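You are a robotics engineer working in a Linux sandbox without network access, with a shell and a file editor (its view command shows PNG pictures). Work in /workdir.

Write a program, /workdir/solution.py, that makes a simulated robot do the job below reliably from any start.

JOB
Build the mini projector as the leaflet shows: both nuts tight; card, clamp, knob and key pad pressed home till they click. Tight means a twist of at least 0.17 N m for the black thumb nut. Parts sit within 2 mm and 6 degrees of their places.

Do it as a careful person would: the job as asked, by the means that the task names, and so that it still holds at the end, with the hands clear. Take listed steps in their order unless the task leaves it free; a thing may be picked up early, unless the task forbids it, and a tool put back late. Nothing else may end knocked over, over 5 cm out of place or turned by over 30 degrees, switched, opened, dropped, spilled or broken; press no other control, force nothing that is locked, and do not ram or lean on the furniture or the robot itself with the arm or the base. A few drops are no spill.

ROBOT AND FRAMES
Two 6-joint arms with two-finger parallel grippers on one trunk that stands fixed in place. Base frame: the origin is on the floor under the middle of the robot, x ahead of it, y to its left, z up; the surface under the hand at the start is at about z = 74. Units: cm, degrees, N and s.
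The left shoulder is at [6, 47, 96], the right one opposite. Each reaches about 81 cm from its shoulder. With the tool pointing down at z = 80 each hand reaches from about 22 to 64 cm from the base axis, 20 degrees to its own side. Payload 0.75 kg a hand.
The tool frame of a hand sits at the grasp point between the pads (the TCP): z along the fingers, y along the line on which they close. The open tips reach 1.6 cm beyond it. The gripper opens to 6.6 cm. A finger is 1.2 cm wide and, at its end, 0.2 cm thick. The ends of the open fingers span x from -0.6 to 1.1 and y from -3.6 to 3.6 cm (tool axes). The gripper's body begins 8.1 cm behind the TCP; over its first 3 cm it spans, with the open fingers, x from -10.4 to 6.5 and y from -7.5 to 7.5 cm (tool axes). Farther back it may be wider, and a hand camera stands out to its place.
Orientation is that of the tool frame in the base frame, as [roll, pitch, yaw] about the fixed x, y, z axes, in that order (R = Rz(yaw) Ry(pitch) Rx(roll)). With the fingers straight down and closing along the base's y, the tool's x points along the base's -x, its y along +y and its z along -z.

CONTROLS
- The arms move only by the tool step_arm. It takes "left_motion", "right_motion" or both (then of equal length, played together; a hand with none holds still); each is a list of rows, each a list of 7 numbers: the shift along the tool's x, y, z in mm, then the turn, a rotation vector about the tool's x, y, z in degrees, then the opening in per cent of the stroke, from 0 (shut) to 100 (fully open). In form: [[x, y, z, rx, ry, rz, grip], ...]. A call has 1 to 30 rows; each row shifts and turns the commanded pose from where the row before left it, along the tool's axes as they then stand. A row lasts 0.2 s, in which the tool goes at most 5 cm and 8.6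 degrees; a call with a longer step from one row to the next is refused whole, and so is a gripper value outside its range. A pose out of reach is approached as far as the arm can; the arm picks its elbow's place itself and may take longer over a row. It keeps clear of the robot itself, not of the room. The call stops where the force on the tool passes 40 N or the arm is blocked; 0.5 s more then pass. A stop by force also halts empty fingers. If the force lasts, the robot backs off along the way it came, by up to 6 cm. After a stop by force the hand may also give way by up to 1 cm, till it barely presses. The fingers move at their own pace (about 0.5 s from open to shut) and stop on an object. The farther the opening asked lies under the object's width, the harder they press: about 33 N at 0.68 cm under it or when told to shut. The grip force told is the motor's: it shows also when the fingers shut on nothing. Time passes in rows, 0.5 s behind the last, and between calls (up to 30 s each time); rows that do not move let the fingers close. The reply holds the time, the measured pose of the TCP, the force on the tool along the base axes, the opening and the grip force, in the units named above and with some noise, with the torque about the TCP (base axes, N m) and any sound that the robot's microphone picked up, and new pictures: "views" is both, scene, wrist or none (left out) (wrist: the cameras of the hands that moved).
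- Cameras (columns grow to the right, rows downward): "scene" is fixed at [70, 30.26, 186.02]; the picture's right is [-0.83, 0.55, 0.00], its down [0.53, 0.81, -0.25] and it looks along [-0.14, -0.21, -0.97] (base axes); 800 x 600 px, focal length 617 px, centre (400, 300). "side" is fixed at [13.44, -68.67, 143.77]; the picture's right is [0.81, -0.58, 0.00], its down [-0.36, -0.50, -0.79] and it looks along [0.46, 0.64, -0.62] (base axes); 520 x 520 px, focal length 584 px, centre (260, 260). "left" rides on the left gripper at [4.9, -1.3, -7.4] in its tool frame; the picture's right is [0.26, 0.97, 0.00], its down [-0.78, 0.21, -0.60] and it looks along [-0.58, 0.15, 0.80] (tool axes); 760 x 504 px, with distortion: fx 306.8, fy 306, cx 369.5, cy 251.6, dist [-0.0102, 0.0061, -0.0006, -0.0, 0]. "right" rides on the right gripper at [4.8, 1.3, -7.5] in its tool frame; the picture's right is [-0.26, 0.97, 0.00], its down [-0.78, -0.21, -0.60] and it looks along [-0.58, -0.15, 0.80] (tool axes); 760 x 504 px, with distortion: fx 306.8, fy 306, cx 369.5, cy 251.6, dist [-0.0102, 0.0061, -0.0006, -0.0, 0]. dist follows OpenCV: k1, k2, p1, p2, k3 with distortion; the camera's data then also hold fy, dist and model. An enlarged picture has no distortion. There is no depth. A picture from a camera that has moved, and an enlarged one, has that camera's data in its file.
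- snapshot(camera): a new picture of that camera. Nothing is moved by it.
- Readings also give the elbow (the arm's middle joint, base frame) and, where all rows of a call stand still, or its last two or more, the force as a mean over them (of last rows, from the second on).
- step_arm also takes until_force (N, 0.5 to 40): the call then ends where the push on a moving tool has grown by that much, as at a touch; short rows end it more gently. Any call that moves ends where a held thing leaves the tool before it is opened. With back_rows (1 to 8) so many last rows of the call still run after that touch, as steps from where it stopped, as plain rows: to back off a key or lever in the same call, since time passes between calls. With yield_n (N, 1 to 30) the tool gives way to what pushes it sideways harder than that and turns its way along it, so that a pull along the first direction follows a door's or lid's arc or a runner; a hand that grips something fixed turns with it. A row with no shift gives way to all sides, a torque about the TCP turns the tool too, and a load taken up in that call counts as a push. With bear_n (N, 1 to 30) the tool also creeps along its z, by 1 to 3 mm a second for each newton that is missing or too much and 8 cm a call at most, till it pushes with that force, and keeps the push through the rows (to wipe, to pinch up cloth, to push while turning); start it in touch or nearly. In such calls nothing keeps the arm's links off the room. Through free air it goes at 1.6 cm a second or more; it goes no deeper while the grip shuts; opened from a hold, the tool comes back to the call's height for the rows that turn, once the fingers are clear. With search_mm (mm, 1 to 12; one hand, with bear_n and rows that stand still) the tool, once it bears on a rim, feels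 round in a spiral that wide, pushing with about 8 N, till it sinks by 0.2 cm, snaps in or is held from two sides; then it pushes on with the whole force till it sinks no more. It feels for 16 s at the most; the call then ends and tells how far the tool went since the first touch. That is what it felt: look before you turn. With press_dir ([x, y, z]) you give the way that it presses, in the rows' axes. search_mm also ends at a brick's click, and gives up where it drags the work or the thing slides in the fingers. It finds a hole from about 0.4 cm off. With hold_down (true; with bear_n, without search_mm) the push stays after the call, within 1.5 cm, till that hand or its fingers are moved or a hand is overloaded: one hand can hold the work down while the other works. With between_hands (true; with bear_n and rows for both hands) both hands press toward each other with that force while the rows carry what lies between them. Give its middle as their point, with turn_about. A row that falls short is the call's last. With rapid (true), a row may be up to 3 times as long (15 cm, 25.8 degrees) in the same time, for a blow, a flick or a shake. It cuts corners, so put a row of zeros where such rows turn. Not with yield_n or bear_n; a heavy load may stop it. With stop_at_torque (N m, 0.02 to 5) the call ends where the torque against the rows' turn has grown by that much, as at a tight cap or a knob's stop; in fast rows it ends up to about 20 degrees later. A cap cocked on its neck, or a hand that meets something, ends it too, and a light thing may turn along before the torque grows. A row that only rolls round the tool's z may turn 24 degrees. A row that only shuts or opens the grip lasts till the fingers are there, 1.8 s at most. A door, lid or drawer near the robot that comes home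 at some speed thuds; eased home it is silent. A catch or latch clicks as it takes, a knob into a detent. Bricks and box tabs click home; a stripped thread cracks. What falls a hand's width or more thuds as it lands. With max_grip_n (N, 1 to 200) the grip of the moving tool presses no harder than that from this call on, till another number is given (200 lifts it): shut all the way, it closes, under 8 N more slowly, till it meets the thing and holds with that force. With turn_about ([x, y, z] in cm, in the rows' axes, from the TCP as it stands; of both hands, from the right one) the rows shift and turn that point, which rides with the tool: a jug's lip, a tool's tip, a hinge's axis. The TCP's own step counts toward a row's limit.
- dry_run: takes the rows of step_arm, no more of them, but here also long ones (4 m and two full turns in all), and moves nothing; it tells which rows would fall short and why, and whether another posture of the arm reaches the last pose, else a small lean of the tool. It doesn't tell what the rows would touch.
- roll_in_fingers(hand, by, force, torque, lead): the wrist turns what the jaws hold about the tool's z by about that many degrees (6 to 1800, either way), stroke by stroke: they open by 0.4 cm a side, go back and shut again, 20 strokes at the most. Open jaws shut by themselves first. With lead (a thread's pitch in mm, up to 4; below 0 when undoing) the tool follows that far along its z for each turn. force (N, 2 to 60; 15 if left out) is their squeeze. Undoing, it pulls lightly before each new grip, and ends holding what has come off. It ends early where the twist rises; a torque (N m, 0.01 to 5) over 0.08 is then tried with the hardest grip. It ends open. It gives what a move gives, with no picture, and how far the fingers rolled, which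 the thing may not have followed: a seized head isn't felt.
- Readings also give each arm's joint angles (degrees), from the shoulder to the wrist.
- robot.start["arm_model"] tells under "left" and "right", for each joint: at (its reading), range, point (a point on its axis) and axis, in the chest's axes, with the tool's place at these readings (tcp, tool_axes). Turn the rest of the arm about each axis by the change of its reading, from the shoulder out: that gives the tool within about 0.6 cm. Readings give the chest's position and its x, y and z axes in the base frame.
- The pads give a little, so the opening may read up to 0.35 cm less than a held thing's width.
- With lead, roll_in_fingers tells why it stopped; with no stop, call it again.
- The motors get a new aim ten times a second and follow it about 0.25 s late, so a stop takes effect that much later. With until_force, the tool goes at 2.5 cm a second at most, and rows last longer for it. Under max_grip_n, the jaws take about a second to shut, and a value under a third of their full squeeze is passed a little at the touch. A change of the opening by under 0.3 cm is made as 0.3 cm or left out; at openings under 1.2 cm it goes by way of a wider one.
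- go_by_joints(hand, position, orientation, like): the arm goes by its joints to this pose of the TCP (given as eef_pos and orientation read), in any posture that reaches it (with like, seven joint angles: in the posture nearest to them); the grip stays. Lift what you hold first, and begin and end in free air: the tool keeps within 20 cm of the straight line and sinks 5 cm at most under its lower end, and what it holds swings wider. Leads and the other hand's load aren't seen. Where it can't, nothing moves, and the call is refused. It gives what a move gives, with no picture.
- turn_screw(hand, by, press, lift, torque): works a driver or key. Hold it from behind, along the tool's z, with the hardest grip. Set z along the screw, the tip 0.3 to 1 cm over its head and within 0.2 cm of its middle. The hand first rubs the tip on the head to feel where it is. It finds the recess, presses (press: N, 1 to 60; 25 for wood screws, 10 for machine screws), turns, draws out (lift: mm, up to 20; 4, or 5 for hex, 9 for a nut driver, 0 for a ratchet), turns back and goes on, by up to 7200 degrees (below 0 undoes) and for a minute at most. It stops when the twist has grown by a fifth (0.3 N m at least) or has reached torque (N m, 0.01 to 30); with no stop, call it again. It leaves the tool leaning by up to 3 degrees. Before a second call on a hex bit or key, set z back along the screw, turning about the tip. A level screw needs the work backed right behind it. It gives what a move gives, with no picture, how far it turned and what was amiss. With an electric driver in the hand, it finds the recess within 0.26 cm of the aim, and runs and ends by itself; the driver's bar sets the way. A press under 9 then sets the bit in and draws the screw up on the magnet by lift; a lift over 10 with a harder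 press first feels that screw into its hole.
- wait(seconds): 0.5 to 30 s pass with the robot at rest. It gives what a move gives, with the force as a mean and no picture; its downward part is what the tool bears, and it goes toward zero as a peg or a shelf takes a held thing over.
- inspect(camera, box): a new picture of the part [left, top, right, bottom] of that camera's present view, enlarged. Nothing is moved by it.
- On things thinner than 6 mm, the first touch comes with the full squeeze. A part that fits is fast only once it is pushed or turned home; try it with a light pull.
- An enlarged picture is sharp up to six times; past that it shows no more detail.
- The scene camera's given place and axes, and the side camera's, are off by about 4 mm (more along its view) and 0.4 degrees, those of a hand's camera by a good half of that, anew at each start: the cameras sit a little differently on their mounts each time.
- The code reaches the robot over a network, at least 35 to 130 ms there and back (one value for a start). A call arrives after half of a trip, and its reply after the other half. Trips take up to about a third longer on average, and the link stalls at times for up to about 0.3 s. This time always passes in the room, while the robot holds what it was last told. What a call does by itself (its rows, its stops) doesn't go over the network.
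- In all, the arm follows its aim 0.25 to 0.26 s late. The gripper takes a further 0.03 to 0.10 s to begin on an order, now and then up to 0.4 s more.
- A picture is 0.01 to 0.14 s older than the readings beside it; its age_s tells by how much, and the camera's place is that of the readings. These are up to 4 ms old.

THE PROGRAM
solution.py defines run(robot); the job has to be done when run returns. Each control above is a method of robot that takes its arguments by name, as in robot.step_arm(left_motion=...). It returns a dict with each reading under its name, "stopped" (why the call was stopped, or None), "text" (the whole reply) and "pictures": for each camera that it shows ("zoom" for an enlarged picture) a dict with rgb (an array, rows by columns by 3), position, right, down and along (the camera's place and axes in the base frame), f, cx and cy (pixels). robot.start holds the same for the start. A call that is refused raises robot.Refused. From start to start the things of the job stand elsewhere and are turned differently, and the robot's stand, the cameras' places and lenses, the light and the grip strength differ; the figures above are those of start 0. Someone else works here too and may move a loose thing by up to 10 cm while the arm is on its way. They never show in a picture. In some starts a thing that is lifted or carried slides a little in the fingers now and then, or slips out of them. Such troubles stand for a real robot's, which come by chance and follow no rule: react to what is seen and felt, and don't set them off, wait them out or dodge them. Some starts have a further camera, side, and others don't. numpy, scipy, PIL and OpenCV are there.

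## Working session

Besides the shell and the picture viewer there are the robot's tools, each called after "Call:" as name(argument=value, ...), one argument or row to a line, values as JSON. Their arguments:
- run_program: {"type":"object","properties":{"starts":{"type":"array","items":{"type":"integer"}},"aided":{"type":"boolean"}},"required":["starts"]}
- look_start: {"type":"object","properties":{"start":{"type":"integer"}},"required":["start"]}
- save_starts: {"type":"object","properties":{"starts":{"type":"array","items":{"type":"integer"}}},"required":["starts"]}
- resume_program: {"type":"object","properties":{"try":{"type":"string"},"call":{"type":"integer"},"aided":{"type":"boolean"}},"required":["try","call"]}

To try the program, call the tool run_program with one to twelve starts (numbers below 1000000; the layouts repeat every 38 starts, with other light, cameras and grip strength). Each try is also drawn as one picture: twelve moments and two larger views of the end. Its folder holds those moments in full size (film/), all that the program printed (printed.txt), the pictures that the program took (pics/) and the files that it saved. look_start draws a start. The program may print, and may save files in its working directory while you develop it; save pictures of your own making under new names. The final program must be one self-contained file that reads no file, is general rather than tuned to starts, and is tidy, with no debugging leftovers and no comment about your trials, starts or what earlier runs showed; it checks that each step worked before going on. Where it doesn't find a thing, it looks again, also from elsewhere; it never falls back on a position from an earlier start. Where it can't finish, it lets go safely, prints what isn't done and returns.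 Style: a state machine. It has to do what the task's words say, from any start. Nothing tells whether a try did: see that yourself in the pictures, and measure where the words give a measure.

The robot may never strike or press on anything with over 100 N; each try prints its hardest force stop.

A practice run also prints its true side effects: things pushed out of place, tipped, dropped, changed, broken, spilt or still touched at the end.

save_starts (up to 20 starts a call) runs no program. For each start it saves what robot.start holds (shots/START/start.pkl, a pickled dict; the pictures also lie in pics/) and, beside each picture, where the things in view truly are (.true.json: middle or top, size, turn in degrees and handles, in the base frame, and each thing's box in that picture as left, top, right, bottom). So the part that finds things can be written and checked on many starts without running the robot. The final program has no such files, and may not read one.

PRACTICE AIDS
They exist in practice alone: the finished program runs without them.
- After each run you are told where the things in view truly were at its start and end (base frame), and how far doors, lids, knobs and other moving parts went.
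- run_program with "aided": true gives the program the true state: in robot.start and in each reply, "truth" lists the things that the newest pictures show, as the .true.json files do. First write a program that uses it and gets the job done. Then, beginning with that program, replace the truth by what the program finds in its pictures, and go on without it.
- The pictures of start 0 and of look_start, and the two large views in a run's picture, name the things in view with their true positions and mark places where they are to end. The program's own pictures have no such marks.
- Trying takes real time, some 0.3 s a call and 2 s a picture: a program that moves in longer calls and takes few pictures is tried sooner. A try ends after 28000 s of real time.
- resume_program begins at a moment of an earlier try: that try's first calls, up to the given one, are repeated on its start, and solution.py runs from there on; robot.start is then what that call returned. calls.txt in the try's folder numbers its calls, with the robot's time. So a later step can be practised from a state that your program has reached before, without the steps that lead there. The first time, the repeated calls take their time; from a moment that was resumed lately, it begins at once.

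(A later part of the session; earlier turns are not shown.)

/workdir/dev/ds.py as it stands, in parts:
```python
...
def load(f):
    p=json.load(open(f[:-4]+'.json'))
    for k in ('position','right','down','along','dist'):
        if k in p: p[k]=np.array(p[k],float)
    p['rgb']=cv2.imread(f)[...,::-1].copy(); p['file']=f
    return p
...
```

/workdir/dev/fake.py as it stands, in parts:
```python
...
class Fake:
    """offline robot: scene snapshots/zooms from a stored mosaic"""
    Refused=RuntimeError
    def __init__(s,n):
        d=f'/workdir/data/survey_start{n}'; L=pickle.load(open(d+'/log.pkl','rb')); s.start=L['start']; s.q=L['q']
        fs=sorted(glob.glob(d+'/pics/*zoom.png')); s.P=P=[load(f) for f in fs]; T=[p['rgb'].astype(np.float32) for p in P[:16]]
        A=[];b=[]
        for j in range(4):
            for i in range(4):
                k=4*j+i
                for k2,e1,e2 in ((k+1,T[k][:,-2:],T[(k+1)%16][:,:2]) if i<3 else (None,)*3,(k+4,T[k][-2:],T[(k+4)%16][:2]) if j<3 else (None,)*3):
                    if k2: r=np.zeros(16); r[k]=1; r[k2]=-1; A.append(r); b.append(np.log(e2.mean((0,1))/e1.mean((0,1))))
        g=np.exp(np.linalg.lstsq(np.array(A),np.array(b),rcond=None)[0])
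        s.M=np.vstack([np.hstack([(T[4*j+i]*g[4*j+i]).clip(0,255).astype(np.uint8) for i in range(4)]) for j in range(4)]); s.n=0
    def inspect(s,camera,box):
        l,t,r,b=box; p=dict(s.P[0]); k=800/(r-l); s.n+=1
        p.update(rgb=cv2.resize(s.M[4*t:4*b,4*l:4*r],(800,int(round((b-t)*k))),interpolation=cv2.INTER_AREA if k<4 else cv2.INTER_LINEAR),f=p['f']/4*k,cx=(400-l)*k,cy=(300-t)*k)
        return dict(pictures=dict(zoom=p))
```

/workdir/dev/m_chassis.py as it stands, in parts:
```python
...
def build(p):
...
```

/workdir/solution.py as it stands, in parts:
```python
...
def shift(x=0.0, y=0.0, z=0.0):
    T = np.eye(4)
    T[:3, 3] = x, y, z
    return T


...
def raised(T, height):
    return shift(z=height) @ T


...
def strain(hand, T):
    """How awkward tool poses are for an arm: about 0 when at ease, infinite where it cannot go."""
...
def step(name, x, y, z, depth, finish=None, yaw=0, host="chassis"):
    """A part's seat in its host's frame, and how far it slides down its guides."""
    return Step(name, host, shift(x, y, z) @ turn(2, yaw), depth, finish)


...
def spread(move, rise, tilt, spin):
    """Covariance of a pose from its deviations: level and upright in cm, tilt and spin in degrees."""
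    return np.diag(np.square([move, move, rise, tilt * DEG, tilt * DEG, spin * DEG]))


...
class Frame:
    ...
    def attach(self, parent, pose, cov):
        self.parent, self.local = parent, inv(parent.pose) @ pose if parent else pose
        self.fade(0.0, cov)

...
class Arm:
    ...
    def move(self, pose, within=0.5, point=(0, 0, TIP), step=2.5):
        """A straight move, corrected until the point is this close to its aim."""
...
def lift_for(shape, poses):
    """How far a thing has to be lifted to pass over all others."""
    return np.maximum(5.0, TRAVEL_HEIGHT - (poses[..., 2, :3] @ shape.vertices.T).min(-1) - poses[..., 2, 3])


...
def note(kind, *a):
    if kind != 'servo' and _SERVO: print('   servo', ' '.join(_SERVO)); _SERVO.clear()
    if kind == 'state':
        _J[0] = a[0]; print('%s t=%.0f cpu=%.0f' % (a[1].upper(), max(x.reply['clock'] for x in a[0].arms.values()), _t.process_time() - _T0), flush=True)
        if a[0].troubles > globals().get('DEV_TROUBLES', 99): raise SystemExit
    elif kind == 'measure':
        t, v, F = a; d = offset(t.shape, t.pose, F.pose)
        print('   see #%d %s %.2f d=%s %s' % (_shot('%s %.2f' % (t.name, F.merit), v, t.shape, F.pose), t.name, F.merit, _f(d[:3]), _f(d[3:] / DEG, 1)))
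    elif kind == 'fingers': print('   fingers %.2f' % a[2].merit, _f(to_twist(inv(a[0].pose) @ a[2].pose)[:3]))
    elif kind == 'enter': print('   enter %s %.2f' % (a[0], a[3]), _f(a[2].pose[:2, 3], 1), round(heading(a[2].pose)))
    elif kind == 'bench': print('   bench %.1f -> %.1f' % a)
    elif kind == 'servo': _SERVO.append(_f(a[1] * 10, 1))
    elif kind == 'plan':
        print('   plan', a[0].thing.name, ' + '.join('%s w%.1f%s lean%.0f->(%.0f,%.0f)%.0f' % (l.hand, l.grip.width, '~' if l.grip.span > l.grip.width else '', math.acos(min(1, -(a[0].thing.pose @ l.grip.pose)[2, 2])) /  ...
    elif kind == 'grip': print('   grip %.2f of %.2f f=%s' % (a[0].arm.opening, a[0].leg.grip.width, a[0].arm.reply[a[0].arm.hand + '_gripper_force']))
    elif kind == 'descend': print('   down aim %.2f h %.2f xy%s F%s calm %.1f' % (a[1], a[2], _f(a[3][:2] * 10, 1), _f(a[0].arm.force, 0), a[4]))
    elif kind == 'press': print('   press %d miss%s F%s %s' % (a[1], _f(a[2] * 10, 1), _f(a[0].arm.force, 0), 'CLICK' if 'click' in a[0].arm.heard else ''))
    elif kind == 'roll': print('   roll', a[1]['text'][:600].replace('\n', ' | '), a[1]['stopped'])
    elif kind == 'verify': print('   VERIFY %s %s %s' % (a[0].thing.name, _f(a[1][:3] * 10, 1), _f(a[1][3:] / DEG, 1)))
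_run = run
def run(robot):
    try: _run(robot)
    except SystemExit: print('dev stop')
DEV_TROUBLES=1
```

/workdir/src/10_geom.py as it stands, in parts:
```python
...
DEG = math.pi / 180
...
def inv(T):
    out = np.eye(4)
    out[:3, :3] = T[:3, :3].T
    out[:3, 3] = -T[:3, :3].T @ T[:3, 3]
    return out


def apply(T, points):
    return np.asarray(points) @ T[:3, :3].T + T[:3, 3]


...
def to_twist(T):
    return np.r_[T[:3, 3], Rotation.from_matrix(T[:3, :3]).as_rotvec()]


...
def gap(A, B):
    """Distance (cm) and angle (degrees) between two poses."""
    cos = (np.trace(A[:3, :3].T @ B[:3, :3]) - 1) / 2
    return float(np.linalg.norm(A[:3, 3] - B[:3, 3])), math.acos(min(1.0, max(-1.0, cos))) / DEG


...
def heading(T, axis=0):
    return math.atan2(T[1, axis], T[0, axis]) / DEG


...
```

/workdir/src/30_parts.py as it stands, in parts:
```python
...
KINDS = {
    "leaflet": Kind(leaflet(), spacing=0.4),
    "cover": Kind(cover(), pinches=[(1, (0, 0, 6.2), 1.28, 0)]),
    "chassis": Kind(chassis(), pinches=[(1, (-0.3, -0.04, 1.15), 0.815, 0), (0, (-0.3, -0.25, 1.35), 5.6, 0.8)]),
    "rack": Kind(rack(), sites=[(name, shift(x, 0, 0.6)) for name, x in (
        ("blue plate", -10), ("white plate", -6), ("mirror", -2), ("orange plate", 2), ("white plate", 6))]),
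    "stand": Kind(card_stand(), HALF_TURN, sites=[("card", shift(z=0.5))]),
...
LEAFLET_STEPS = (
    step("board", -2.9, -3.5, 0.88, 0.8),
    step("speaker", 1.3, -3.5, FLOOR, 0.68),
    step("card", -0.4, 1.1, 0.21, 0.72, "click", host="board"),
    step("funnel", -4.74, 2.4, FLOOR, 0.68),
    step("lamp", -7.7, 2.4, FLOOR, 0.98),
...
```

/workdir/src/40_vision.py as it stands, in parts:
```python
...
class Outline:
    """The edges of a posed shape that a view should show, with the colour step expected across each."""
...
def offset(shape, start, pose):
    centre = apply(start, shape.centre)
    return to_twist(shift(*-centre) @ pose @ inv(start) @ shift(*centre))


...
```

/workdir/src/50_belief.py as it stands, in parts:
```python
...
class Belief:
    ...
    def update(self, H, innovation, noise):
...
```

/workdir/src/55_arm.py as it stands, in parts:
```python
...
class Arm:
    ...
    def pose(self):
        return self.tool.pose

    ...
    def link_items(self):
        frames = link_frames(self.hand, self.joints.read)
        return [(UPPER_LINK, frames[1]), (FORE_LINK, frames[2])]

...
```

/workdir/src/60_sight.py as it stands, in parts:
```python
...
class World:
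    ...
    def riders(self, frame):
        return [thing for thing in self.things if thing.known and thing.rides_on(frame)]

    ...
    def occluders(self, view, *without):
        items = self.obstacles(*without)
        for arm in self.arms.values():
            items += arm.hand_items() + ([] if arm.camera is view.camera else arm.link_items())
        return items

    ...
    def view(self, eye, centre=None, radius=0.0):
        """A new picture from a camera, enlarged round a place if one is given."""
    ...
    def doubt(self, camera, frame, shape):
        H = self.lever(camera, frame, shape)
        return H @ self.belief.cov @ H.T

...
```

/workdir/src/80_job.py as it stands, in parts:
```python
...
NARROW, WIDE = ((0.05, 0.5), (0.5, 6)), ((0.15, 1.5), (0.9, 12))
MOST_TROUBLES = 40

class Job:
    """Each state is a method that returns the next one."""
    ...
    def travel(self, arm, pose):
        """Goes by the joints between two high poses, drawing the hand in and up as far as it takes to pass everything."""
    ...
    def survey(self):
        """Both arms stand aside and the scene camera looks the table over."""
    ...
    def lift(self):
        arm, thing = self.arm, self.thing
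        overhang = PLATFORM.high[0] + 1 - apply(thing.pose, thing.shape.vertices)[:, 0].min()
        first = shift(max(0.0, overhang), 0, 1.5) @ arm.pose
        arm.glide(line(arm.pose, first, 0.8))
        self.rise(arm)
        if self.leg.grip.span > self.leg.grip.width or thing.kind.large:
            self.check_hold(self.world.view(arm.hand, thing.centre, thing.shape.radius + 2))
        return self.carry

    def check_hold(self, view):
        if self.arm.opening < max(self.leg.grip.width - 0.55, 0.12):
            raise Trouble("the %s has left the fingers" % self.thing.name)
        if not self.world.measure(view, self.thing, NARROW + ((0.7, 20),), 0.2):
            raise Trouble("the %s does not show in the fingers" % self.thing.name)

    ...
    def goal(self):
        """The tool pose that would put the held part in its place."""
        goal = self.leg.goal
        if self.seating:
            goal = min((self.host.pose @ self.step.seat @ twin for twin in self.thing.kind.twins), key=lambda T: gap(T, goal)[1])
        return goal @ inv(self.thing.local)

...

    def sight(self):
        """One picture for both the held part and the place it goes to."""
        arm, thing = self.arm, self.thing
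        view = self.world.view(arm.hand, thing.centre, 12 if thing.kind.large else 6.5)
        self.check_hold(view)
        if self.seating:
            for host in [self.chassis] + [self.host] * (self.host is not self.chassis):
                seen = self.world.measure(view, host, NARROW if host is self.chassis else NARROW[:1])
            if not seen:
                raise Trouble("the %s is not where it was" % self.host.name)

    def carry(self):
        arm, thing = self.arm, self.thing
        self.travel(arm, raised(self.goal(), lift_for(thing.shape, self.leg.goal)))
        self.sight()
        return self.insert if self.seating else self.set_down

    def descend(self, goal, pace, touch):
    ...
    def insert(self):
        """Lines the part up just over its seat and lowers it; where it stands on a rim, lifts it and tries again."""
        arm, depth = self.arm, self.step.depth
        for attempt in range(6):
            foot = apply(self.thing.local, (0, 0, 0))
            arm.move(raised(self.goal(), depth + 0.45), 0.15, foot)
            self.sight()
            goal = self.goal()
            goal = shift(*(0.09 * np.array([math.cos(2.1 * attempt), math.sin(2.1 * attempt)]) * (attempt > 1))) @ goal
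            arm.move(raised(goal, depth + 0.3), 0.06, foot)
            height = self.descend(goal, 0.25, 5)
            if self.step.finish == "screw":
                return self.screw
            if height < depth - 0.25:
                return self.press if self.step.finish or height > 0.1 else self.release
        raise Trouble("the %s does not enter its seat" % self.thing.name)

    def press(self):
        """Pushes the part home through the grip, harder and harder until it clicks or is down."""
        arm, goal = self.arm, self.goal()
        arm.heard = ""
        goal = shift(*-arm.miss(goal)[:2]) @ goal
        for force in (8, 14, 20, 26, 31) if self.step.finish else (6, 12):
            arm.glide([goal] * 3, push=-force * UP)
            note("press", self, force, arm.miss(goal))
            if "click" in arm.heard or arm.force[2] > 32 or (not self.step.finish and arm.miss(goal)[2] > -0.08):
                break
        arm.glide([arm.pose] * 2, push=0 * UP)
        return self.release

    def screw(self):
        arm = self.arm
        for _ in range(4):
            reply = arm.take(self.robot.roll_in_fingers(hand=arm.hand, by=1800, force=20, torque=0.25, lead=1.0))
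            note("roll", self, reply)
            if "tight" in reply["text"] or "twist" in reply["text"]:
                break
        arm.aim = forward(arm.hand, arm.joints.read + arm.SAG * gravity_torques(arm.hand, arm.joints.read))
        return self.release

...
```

```bash
cd /workdir; cat > dev/sh.py <<'E'
import sys,cv2,numpy as np
# usage: sh.py run ids... -> /tmp/a.png
run=sys.argv[1]; ids=sys.argv[2:]
ims=[cv2.imread('/workdir/runs/%s/o%03d.jpg'%(run,int(i))) for i in ids]
W,H=(760,504) if len(ims)<=4 else (570,378)
ims=[cv2.resize(i,(W,H),interpolation=cv2.INTER_AREA) for i in ims]
c=min(len(ims),2 if len(ims)<=4 else 3)
while len(ims)%c: ims.append(np.zeros_like(ims[0]))
cv2.imwrite('/tmp/a.png',np.vstack([np.hstack(ims[i:i+c]) for i in range(0,len(ims),c)]))
E
python dev/sh.py 015_start3 27 28 31 35; ls runs/015_start3/pics | head; head -c 1500 runs/015_start3/calls.txt; sed -n '130,175p' runs/015_start3/calls.txt | cut -c1-200
```

```text
000_left.json
000_left.png
000_right.json
000_right.png
000_scene.json
000_scene.png
000_side.json
000_side.png
004_zoom.json
004_zoom.png
1 2.7 s go_by_joints
2 5.8 s go_by_joints
3 5.9 s inspect
4 6.3 s inspect
5 6.9 s inspect
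6 7.7 s inspect
7 8.0 s inspect
8 8.7 s inspect
9 9.4 s inspect
10 10.3 s inspect
11 10.9 s inspect
12 11.7 s inspect
13 12.7 s inspect
14 13.4 s inspect
15 14.1 s inspect
16 14.8 s inspect
17 15.4 s inspect
18 16.1 s inspect
19 16.9 s inspect
20 17.5 s inspect
21 25.9 s step_arm
22 27.7 s step_arm
23 27.7 s inspect
24 31.5 s step_arm
25 31.5 s inspect
26 35.0 s step_arm
27 35.1 s inspect
28 37.5 s step_arm
29 37.6 s inspect
30 39.6 s step_arm
31 40.4 s step_arm
32 41.5 s step_arm
33 42.9 s step_arm
34 44.0 s step_arm
35 45.6 s step_arm
36 48.2 s step_arm
37 48.2 s inspect
38 49.9 s step_arm
39 50.8 s step_arm
40 51.8 s step_arm
41 52.7 s step_arm
42 53.7 s step_arm
43 55.0 s step_arm
44 57.4 s step_arm
45 64.0 s step_arm
46 64.1 s inspect
47 65.2 s step_arm
48 65.9 s step_arm
49 69.1 s step_arm
50 70.4 s step_arm
51 71.6 s step_arm
52 73.3 s step_arm
53 73.4 s inspect
54 77.1 s step_arm
55 77.2 s inspect
56 79.1 s step_arm
57 80.1 s step_arm
58 81.0 s step_arm
59 82.0 s step_arm
60 83.0 s step_arm
61 84.1 s step_arm
62 86.3 s step_arm
63 89.1 s step_arm
64 89.1 s inspect
65 90.7 s step_arm
66 91.5 s step_arm
67 92.8 s step_arm
68 94.2 s step_arm
69 95.3 s step_arm
70 96.9 s step_arm
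71 101.3 s step_arm
72 101.3 s inspect
73 102.9 s step_arm
74 103.7 s step_arm
75 103.7 s inspect
76 104.7 s step_arm
77 105.7 s step_arm
78 106.6 s step_arm
79 107.6 s step_arm
80 108.5 s step_arm
81 109.5 130 161.9 s inspect
131 163.6 s step_arm
132 164.4 s step_arm
133 165.1 s step_arm
134 165.2 s inspect
135 166.2 s step_arm
136 166.9 s step_arm
137 167.7 s step_arm
138 168.5 s step_arm
139 169.2 s step_arm
140 170.0 s step_arm
141 170.7 s step_arm
142 171.5 s step_arm
143 172.4 s step_arm
144 173.5 s step_arm
145 174.5 s step_arm
146 175.4 s step_arm
147 176.6 s step_arm
148 177.7 s step_arm
149 178.9 s step_arm
150 180.0 s step_arm
151 181.0 s step_arm
152 182.3 s step_arm
153 184.3 s step_arm
154 184.4 s inspect
155 186.1 s step_arm
156 192.8 s step_arm
157 194.4 s step_arm
158 194.4 s inspect
159 196.0 s step_arm
160 197.4 s step_arm
161 198.7 s step_arm
162 199.9 s step_arm
163 201.3 s step_arm
164 207.9 s step_arm
165 209.4 s step_arm
166 209.5 s inspect
```

View /tmp/a.png

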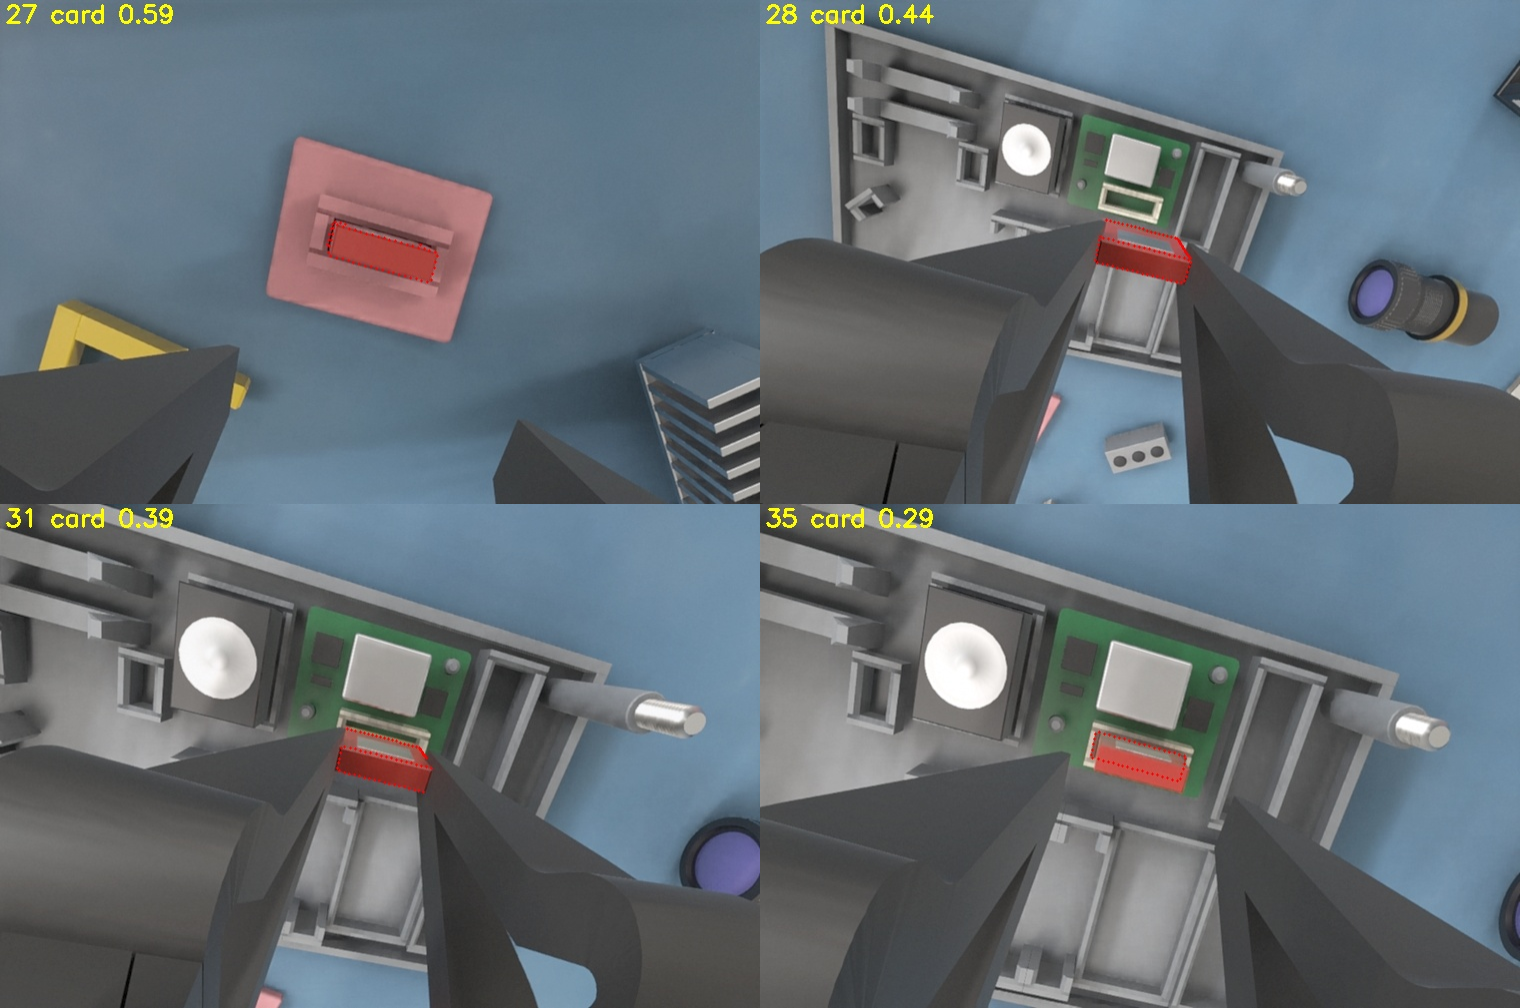

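```bash
cd /workdir; cat dev/truth.py dev/lib.py; python - <<'E'
import json,glob
f=glob.glob('shots/3/pics/*scene*.true.json')[0]
d=json.load(open(f))
print(type(d), d.keys() if isinstance(d,dict) else len(d))
for t in (d['things'] if isinstance(d,dict) else d): print(json.dumps(t)[:260])
E
python - <<'E'
import pickle
s=pickle.load(open('/workdir/shots/3/start.pkl','rb')); print(s.keys()); print(s['text'][:300])
E
```

```text
import pickle,json,glob
def things(s):
    th={}
    for f in glob.glob(f'/workdir/shots/{s%38}/pics/*.true.json'):
        for t in json.load(open(f))['things']:
            th[(t['name'],tuple(t['centre']))]=t
    return list(th.values())
import glob as _g
for _f in sorted(_g.glob('/workdir/src/[0-9]*.py')):
    exec(compile(open(_f).read(),_f,'exec'),globals())
<class 'dict'> dict_keys(['time_s', 'things'])
{"name": "projector chassis", "centre": [40.0, 13.0, 77.5], "size": [19.0, 12.4, 7.1], "yaw": -90.0, "tilt": 0, "foot_top_z": [74.0, 81.1], "box": [345, 251, 430, 354]}
{"name": "finned lamp block", "centre": [30.2, 39.0, 76.2], "size": [2.0, 5.0, 4.4], "yaw": 110.0, "tilt": 0, "foot_top_z": [74.0, 78.4], "box": [292, 192, 319, 220]}
{"name": "reflector funnel", "centre": [51.9, 22.8, 76.2], "size": [2.6, 5.0, 4.4], "yaw": -88.0, "tilt": 0, "foot_top_z": [74.0, 78.4], "box": [410, 232, 437, 253]}
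{"name": "grooved lens plate", "centre": [47.2, 46.4, 76.8], "size": [0.7, 5.0, 4.4], "yaw": -90.0, "tilt": 0, "foot_top_z": [74.6, 79.0], "box": [356, 147, 366, 156]}
{"name": "orange heat filter", "centre": [47.1, 38.4, 76.8], "size": [0.7, 5.0, 4.4], "yaw": -90.0, "tilt": 0, "foot_top_z": [74.6, 79.0], "box": [368, 177, 379, 191]}
{"name": "blue picture panel", "centre": [47.2, 50.4, 76.8], "size": [0.7, 5.0, 4.4], "yaw": -90.0, "tilt": 0, "foot_top_z": [74.6, 79.0], "box": [350, 132, 359, 145]}
{"name": "grooved lens plate", "centre": [47.1, 34.4, 76.8], "size": [0.7, 5.0, 4.4], "yaw": -90.0, "tilt": 0, "foot_top_z": [74.6, 79.0], "box": [373, 191, 397, 206]}
{"name": "green framed mirror", "centre": [47.1, 42.4, 76.8], "size": [0.7, 5.6, 4.4], "yaw": -90.0, "tilt": 0, "foot_top_z": [74.6, 79.0], "box": [361, 162, 377, 175]}
{"name": "cooling fan", "centre": [55.9, 45.1, 76.0], "size": [1.2, 4.0, 4.0], "yaw": -89.0, "tilt": 0, "foot_top_z": [74.0, 78.0], "box": [397, 138, 416, 157]}
{"name": "green main board", "centre": [31.3, 30.4, 75.0], "size": [4.8, 3.8, 2.0], "yaw": 98.0, "tilt": 0, "foot_top_z": [74.0, 76.0], "box": [311, 230, 336, 255]}
{"name": "speaker", "centre": [28.3, 18.0, 75.1], "size": [2.2, 3.0, 2.2], "yaw": -9.0, "tilt": 0, "foot_top_z": [74.0, 76.2], "box": [320, 289, 333, 306]}
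{"name": "projector lens", "centre": [52.9, 12.0, 75.8], "size": [3.5, 6.2, 3.5], "yaw": -76.0, "tilt": 0, "foot_top_z": [74.0, 77.5], "box": [429, 272, 462, 300]}
{"name": "white projector cover", "centre": [47.3, -21.4, 77.4], "size": [19.0, 12.4, 6.9], "yaw": 151.0, "tilt": 0, "foot_top_z": [74.0, 80.9], "box": [426, 411, 534, 492]}
{"name": "red driver card", "centre": [24.7, 30.6, 75.8], "size": [2.2, 0.6, 2.6], "yaw": -110.0, "tilt": 0, "foot_top_z": [74.5, 77.1], "box": [290, 242, 295, 255]}
{"name": "yellow lens clamp", "centre": [25.0, 9.2, 74.6], "size": [4.8, 1.2, 4.8], "yaw": -76.0, "tilt": 90, "foot_top_z": [74.0, 75.2], "box": [309, 326, 340, 358]}
{"name": "black thumb nut", "centre": [50.9, -2.2, 74.6], "size": [2.2, 2.2, 1.2], "yaw": -64.0, "tilt": 0, "foot_top_z": [74.0, 75.2], "box": [455, 347, 466, 358]}
dict_keys(['stopped', 'text', 'clock', 'left_eef_pos', 'left_orientation', 'left_contact_force', 'left_wrist_torque', 'left_opening', 'left_gripper_force', 'left_joint angles', 'left_elbow', 'right_eef_pos', 'right_orientation', 'right_contact_force', 'right_wrist_torque', 'right_opening', 'right_gripper_force', 'right_joint angles', 'right_elbow', 'chest position', 'chest axes', 'pictures', 'arm_model'])
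clock: 0.0
left_eef_pos: [45.57, 29.73, 97.97]
left_orientation: [179.6, -1.1, 179.8]
left_contact_force: [0.4, -0.2, 0.7]
left_wrist_torque: [0.0, -0.01, -0.01]
left_opening: 6.6
left_gripper_force: 0.1
left_joint angles: [23.5, 16.1, 0.0, 83.9, 0.1, 81.2, 23.3]
left_elbow: [18.91, 41.39, 123.19]
r
```

```bash
cd /workdir; ls data; ls runs/003_start1/pics | head -20; ls runs
```

```text
cal.pkl
cal_start1
cal_start22
cal_start23
chassis_ba.pkl
close_start3
grip_start0
noise.pkl
rest0.pkl
rest1.pkl
rest10.pkl
rest11.pkl
rest12.pkl
rest13.pkl
rest14.pkl
rest15.pkl
rest16.pkl
rest17.pkl
rest18.pkl
rest19.pkl
rest2.pkl
rest20.pkl
rest21.pkl
rest22.pkl
rest23.pkl
rest24.pkl
rest25.pkl
rest26.pkl
rest27.pkl
rest28.pkl
rest29.pkl
rest3.pkl
rest30.pkl
rest31.pkl
rest32.pkl
rest33.pkl
rest34.pkl
rest35.pkl
rest36.pkl
rest37.pkl
rest4.pkl
rest5.pkl
rest6.pkl
rest7.pkl
rest8.pkl
rest9.pkl
survey_start1
survey_start21
survey_start26
survey_start3
survey_start31
survey_start7
zoom_start0
zoom_start12
zoom_start21
zoom_start22
zoom_start3
zoom_start9
003_start1
004_start1
007_start1
007_start22
007_start23
008_start0
008_start12
008_start21
008_start22
008_start3
008_start9
009_start0
009_start3
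010_start0
011_start3
012_start3
013_start3
014_start1
014_start21
014_start26
014_start3
014_start31
014_start7
015_start3ls: cannot access 'runs/003_start1/pics': No such file or directory
```

```bash
cd /workdir; cat > dev/notes.py <<'E'


import pickle, io, os, time as _t, traceback
_N = [0]; _J = [None]; _SERVO = []; _T0 = _t.process_time(); _LOG = []; _VIEWS = []; _CALLS = [0]; _TRUTH = [[]]
_TN = dict(chassis='chassis', lamp='lamp', funnel='funnel', fan='fan', board='board', speaker='speaker', lens='projector lens', cover='cover', card='card', clamp='clamp', nut='nut', mirror='mirror', knob='knob', keypad='key')
_TN.update({'white plate': 'grooved', 'orange plate': 'orange', 'blue plate': 'blue'})
def _f(v, n=2): return '[' + ' '.join('%.*f' % (n, x) for x in np.ravel(v)) + ']'
def _opt(name, default=None): return globals().get('DEV_' + name, default)
class _Proxy:
    def __init__(s, robot, start=None): s._r = robot; s.start = start or robot.start; s.Refused = robot.Refused
    def __getattr__(s, name):
        f = getattr(s._r, name)
        def call(**k):
            r = f(**k); _CALLS[0] += 1
            if 'truth' in r and r.get('pictures'): _TRUTH[0] = r['truth']
            if name not in ('inspect', 'snapshot'):
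                _LOG.append((_CALLS[0], name, k, {a: b for a, b in r.items() if a not in ('pictures', 'truth')}))
                extra = [l for l in r['text'].split('\n') if not l.startswith(('left_', 'right_', 'clock', 'chest'))]
                if extra and name != 'go_by_joints': print('   TEXT c%d' % _CALLS[0], ' | '.join(extra)[:500])
            return r
        return call
def _true(t):
    c = [np.array(x['centre']) for x in _TRUTH[0] if _TN.get(t.name, '#') in x['name']]
    return min(c, key=lambda p: np.linalg.norm(p - t.centre)) if c else None
def _ref(s):
    for n, k in KINDS.items():
        if k.shape is s: return n
    for n in ('PALM', 'PLATFORM', 'UPPER_LINK', 'FORE_LINK'):
        if globals()[n] is s: return n
    return ('jaws', round(2 * np.abs(s.solids[0].points[:, 1]).min(), 2))
def _shot(tag, view, shape, pose):
    _N[0] += 1
    im = (255 * (view.rgb / 255.) ** 0.7).astype(np.uint8); w = _J[0].world
    others = [(s, T) for s, T in w.occluders(view) if s is not shape or gap(T, pose)[0] > 1.5]
    for u in Outline(view, shape, pose, others, 900).uv: cv2.circle(im, (int(round(u[0])), int(round(u[1]))), 1, (255, 0, 0) if 'card' not in tag else (0, 255, 255), -1)
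    cv2.putText(im, '%d %s' % (_N[0], tag), (5, 22), 0, 0.8, (255, 255, 0), 2)
    cv2.imwrite('o%03d.jpg' % _N[0], im[..., ::-1]); return _N[0]
class _P(pickle.Pickler):
    def persistent_id(s, o):
        if isinstance(o, _Proxy): return ('robot',)
        if isinstance(o, type) and globals().get(o.__name__) is o: return ('g', o.__name__)
        if isinstance(o, Kind): return ('k', [n for n, k in KINDS.items() if k is o][0])
        if isinstance(o, Shape) and _ref(o) in KINDS: return ('s', _ref(o))
        if isinstance(o, Step): return ('t', [i for i, x in enumerate(LEAFLET_STEPS) if x is o][0])
def _load(path, proxy):
    class U(pickle.Unpickler):
        def persistent_load(s, p): return {'robot': lambda: proxy, 'g': lambda: globals()[p[1]], 'k': lambda: KINDS[p[1]], 's': lambda: KINDS[p[1]].shape, 't': lambda: LEAFLET_STEPS[p[1]]}[p[0]]()
    return U(open(path, 'rb')).load()
def _flush():
    pickle.dump(_LOG, open('log.pkl', 'wb')); pickle.dump(_VIEWS, open('views.pkl', 'wb'))
def note(kind, *a):
    if kind != 'servo' and _SERVO: print('   servo', ' '.join(_SERVO)); _SERVO.clear()
    if kind == 'state':
        job = _J[0] = a[0]
        print('%s t=%.0f cpu=%.0f c%d' % (a[1].upper(), max(x.reply['clock'] for x in job.arms.values()), _t.process_time() - _T0, _CALLS[0]), flush=True)
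        if a[1] == 'choose' and _opt('SAVE'):
            st = job.robot.start; st = dict(st, pictures={k: dict(v, rgb=np.broadcast_to(np.uint8(0), v['rgb'].shape)) for k, v in st['pictures'].items()})
            for v in st['pictures'].values(): v['shape'] = v.pop('rgb').shape
            for x in job.arms.values(): x.reply = {k: v for k, v in x.reply.items() if k != 'pictures'}
            _P(open('s%d.pkl' % _CALLS[0], 'wb')).dump((job, st, _CALLS[0]))
        if job.troubles > _opt('TROUBLES', 99) or (job.steps and job.steps[0].name == _opt('UNTIL')): raise SystemExit
    elif kind == 'measure':
        t, v, F = a; d = offset(t.shape, t.pose, F.pose); w = _J[0].world; tr = _true(t)
        n = _shot('%s %.2f' % (t.name, F.merit), v, t.shape, F.pose)
        print('   see #%d %s %.2f d=%s %s' % (n, t.name, F.merit, _f(d[:3] * 10, 1), _f(d[3:] / DEG, 1)), '' if tr is None else 'err ' + _f(10 * (apply(F.pose, t.shape.centre) - tr), 0))
        if _opt('VIEWS'):
            same = [x for x in _VIEWS if x['id'] == id(v) and x['call'] == _CALLS[0]]
            _VIEWS.append(dict(n=n, id=id(v), call=_CALLS[0], jpg=same[0]['jpg'] if same else cv2.imencode('.jpg', v.rgb, [1, 96, cv2.IMWRITE_JPEG_SAMPLING_FACTOR, 0x111111])[1], f=v.f, centre=v.centre, camera=v.pose, name=t.name, pose=t.pose,
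                           parent=type(t.parent).__name__, doubt=w.doubt(v.camera, t, t.shape), fit=F.pose, merit=F.merit, truth=_TRUTH[0], others=[(_ref(s), T) for s, T in w.occluders(v, t)], riders=[(x.name, inv(t.pose) @ x.pose) for x in w.riders(t)]))
    elif kind == 'fingers': print('   fingers %.2f' % a[2].merit, _f(to_twist(inv(a[0].pose) @ a[2].pose)[:3]))
    elif kind == 'enter': print('   enter %s %.2f' % (a[0], a[3]), _f(a[2].pose[:2, 3], 1), round(heading(a[2].pose)))
    elif kind == 'bench': print('   bench %.1f -> %.1f' % a)
    elif kind == 'servo': _SERVO.append(_f(a[1] * 10, 1))
    elif kind == 'plan':
        print('   plan', a[0].thing.name, ' + '.join('%s w%.1f%s lean%.0f->(%.0f,%.0f)%.0f' % (l.hand, l.grip.width, '~' if l.grip.span > l.grip.width else '', math.acos(min(1, -(a[0].thing.pose @ l.grip.pose)[2, 2])) / DEG, *l.goal[:2, 3], math.acos(min(1, -(l.goal @ l.grip.pose)[2, 2])) / DEG) for l in a[1]))
    elif kind == 'grip': print('   grip %.2f of %.2f f=%s' % (a[0].arm.opening, a[0].leg.grip.width, a[0].arm.reply[a[0].arm.hand + '_gripper_force']))
    elif kind == 'descend': print('   down aim %.2f h %.2f xy%s F%s calm %.1f' % (a[1], a[2], _f(a[3][:2] * 10, 1), _f(a[0].arm.force, 0), a[4]))
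    elif kind == 'press': print('   press %d miss%s F%s %s' % (a[1], _f(a[2] * 10, 1), _f(a[0].arm.force, 0), 'CLICK' if 'click' in a[0].arm.heard else ''))
    elif kind == 'verify': print('   VERIFY %s %s %s' % (a[0].thing.name, _f(a[1][:3] * 10, 1), _f(a[1][3:] / DEG, 1)))
    elif kind != 'guess': print('   ' + kind, *[_f(x) if isinstance(x, np.ndarray) else '%.2f' % x if isinstance(x, float) else x for x in a])
def run(robot):
    proxy = _Proxy(robot)
    try:
        if _opt('RESUME'):
            job, proxy.start, _CALLS[0] = _load('/workdir/runs/' + _opt('RESUME'), proxy)
            for v in proxy.start['pictures'].values(): v['rgb'] = np.zeros(v['shape'], np.uint8)
            job.survey = lambda: (job.__dict__.pop('survey'), job.choose)[1]; job.survey.__name__ = 'resumed'
        else: job = Job(proxy)
        if _opt('ONLY'): job.steps = [s for s in job.steps if s.name in _opt('ONLY')]
        if _opt('HOOK'): _opt('HOOK')(job)
        job.run()
    except SystemExit: print('dev stop')
    except Exception: print(traceback.format_exc()[-900:])
    finally: _flush()
    print('\n' * 60)
E
grep -n "len(self.steps) == len" src/80_job.py
```

```text
164:        legs = self.prepare() if len(self.steps) == len(LEAFLET_STEPS) else None
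```

```bash
cd /workdir; python - <<'E'
import re
p='src/80_job.py'; s=open(p).read()
s=s.replace('''    def sight(self):
        """One picture for both the held part and the place it goes to."""
        arm, thing = self.arm, self.thing
        view = self.world.view(arm.hand, thing.centre, 12 if thing.kind.large else 6.5)
        self.check_hold(view)
        if self.seating:
''','''    def sight(self, host_in_view=True):
        """One picture for both the held part and the place it goes to."""
        arm, thing = self.arm, self.thing
        view = self.world.view(arm.hand, thing.centre, 12 if thing.kind.large else 6.5)
        self.check_hold(view)
        if self.seating and host_in_view:
''')
s=s.replace('''        self.travel(arm, raised(self.goal(), lift_for(thing.shape, self.leg.goal)))
        self.sight()
        return''','''        pose = raised(self.goal(), lift_for(thing.shape, self.leg.goal))
        beside = [shift(*side * pose[:2, 1]) @ pose for side in (13, -13)] if self.seating and thing.kind.large else [pose]
        self.travel(arm, min(beside, key=lambda T: strain(arm.hand, T) + gap(T, arm.pose)[0] / 30))
        self.sight()
        if len(beside) > 1:
            arm.move(raised(self.goal(), lift_for(thing.shape, self.leg.goal)), 0.2)
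        return''')
s=s.replace('''            self.sight()
            goal = self.goal()
''','''            self.sight(not self.thing.kind.large)
            goal = self.goal()
''')
s=s.replace('''            note("roll", self, reply)
''','')
s=s.replace('''        arm.heard = ""
        goal = shift(*-arm.miss''','''        goal = shift(*-arm.miss''')
s=s.replace('''        arm, depth = self.arm, self.step.depth
        for attempt''','''        arm, depth = self.arm, self.step.depth
        arm.heard = ""
        for attempt''')
open(p,'w').write(s)
E
cat > dev/hooks.py <<'E'
def lenient(job):
    real = Job.verify
    def verify(self):
        try: return real(self)
        except Trouble as t:
            print('LENIENT', t); th = self.thing; th.known = True
            seat = min((self.host.pose @ self.step.seat @ twin for twin in th.kind.twins), key=lambda T: gap(T, th.pose)[1])
            th.attach(self.host, seat, spread(0.025, 0.01, 0.2, 0.3)); th.seated = True; self.steps.pop(0)
            return self.choose
    Job.verify = verify
E
cat > build.sh <<'E'
#!/bin/bash
# build.sh            -> final solution (note(...) lines stripped)
# build.sh dev [code] -> with dev notes (and an extra line of code): DEV_TROUBLES, DEV_SAVE, DEV_VIEWS, DEV_RESUME, DEV_ONLY, DEV_UNTIL, DEV_HOOK
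cd /workdir
if [ "$1" = dev ]; then cat src/[1-9]*.py dev/notes.py dev/hooks.py > solution.py; echo "$2" >> solution.py
else cat src/[1-9]*.py | grep -v '^\s*note(' > solution.py; fi
python -c "import ast;ast.parse(open('solution.py').read())" && wc -l solution.py
E
./build.sh dev "DEV_TROUBLES=2; DEV_SAVE=1; DEV_VIEWS=1; DEV_HOOK=lenient"
```

```text
2115 solution.py
```

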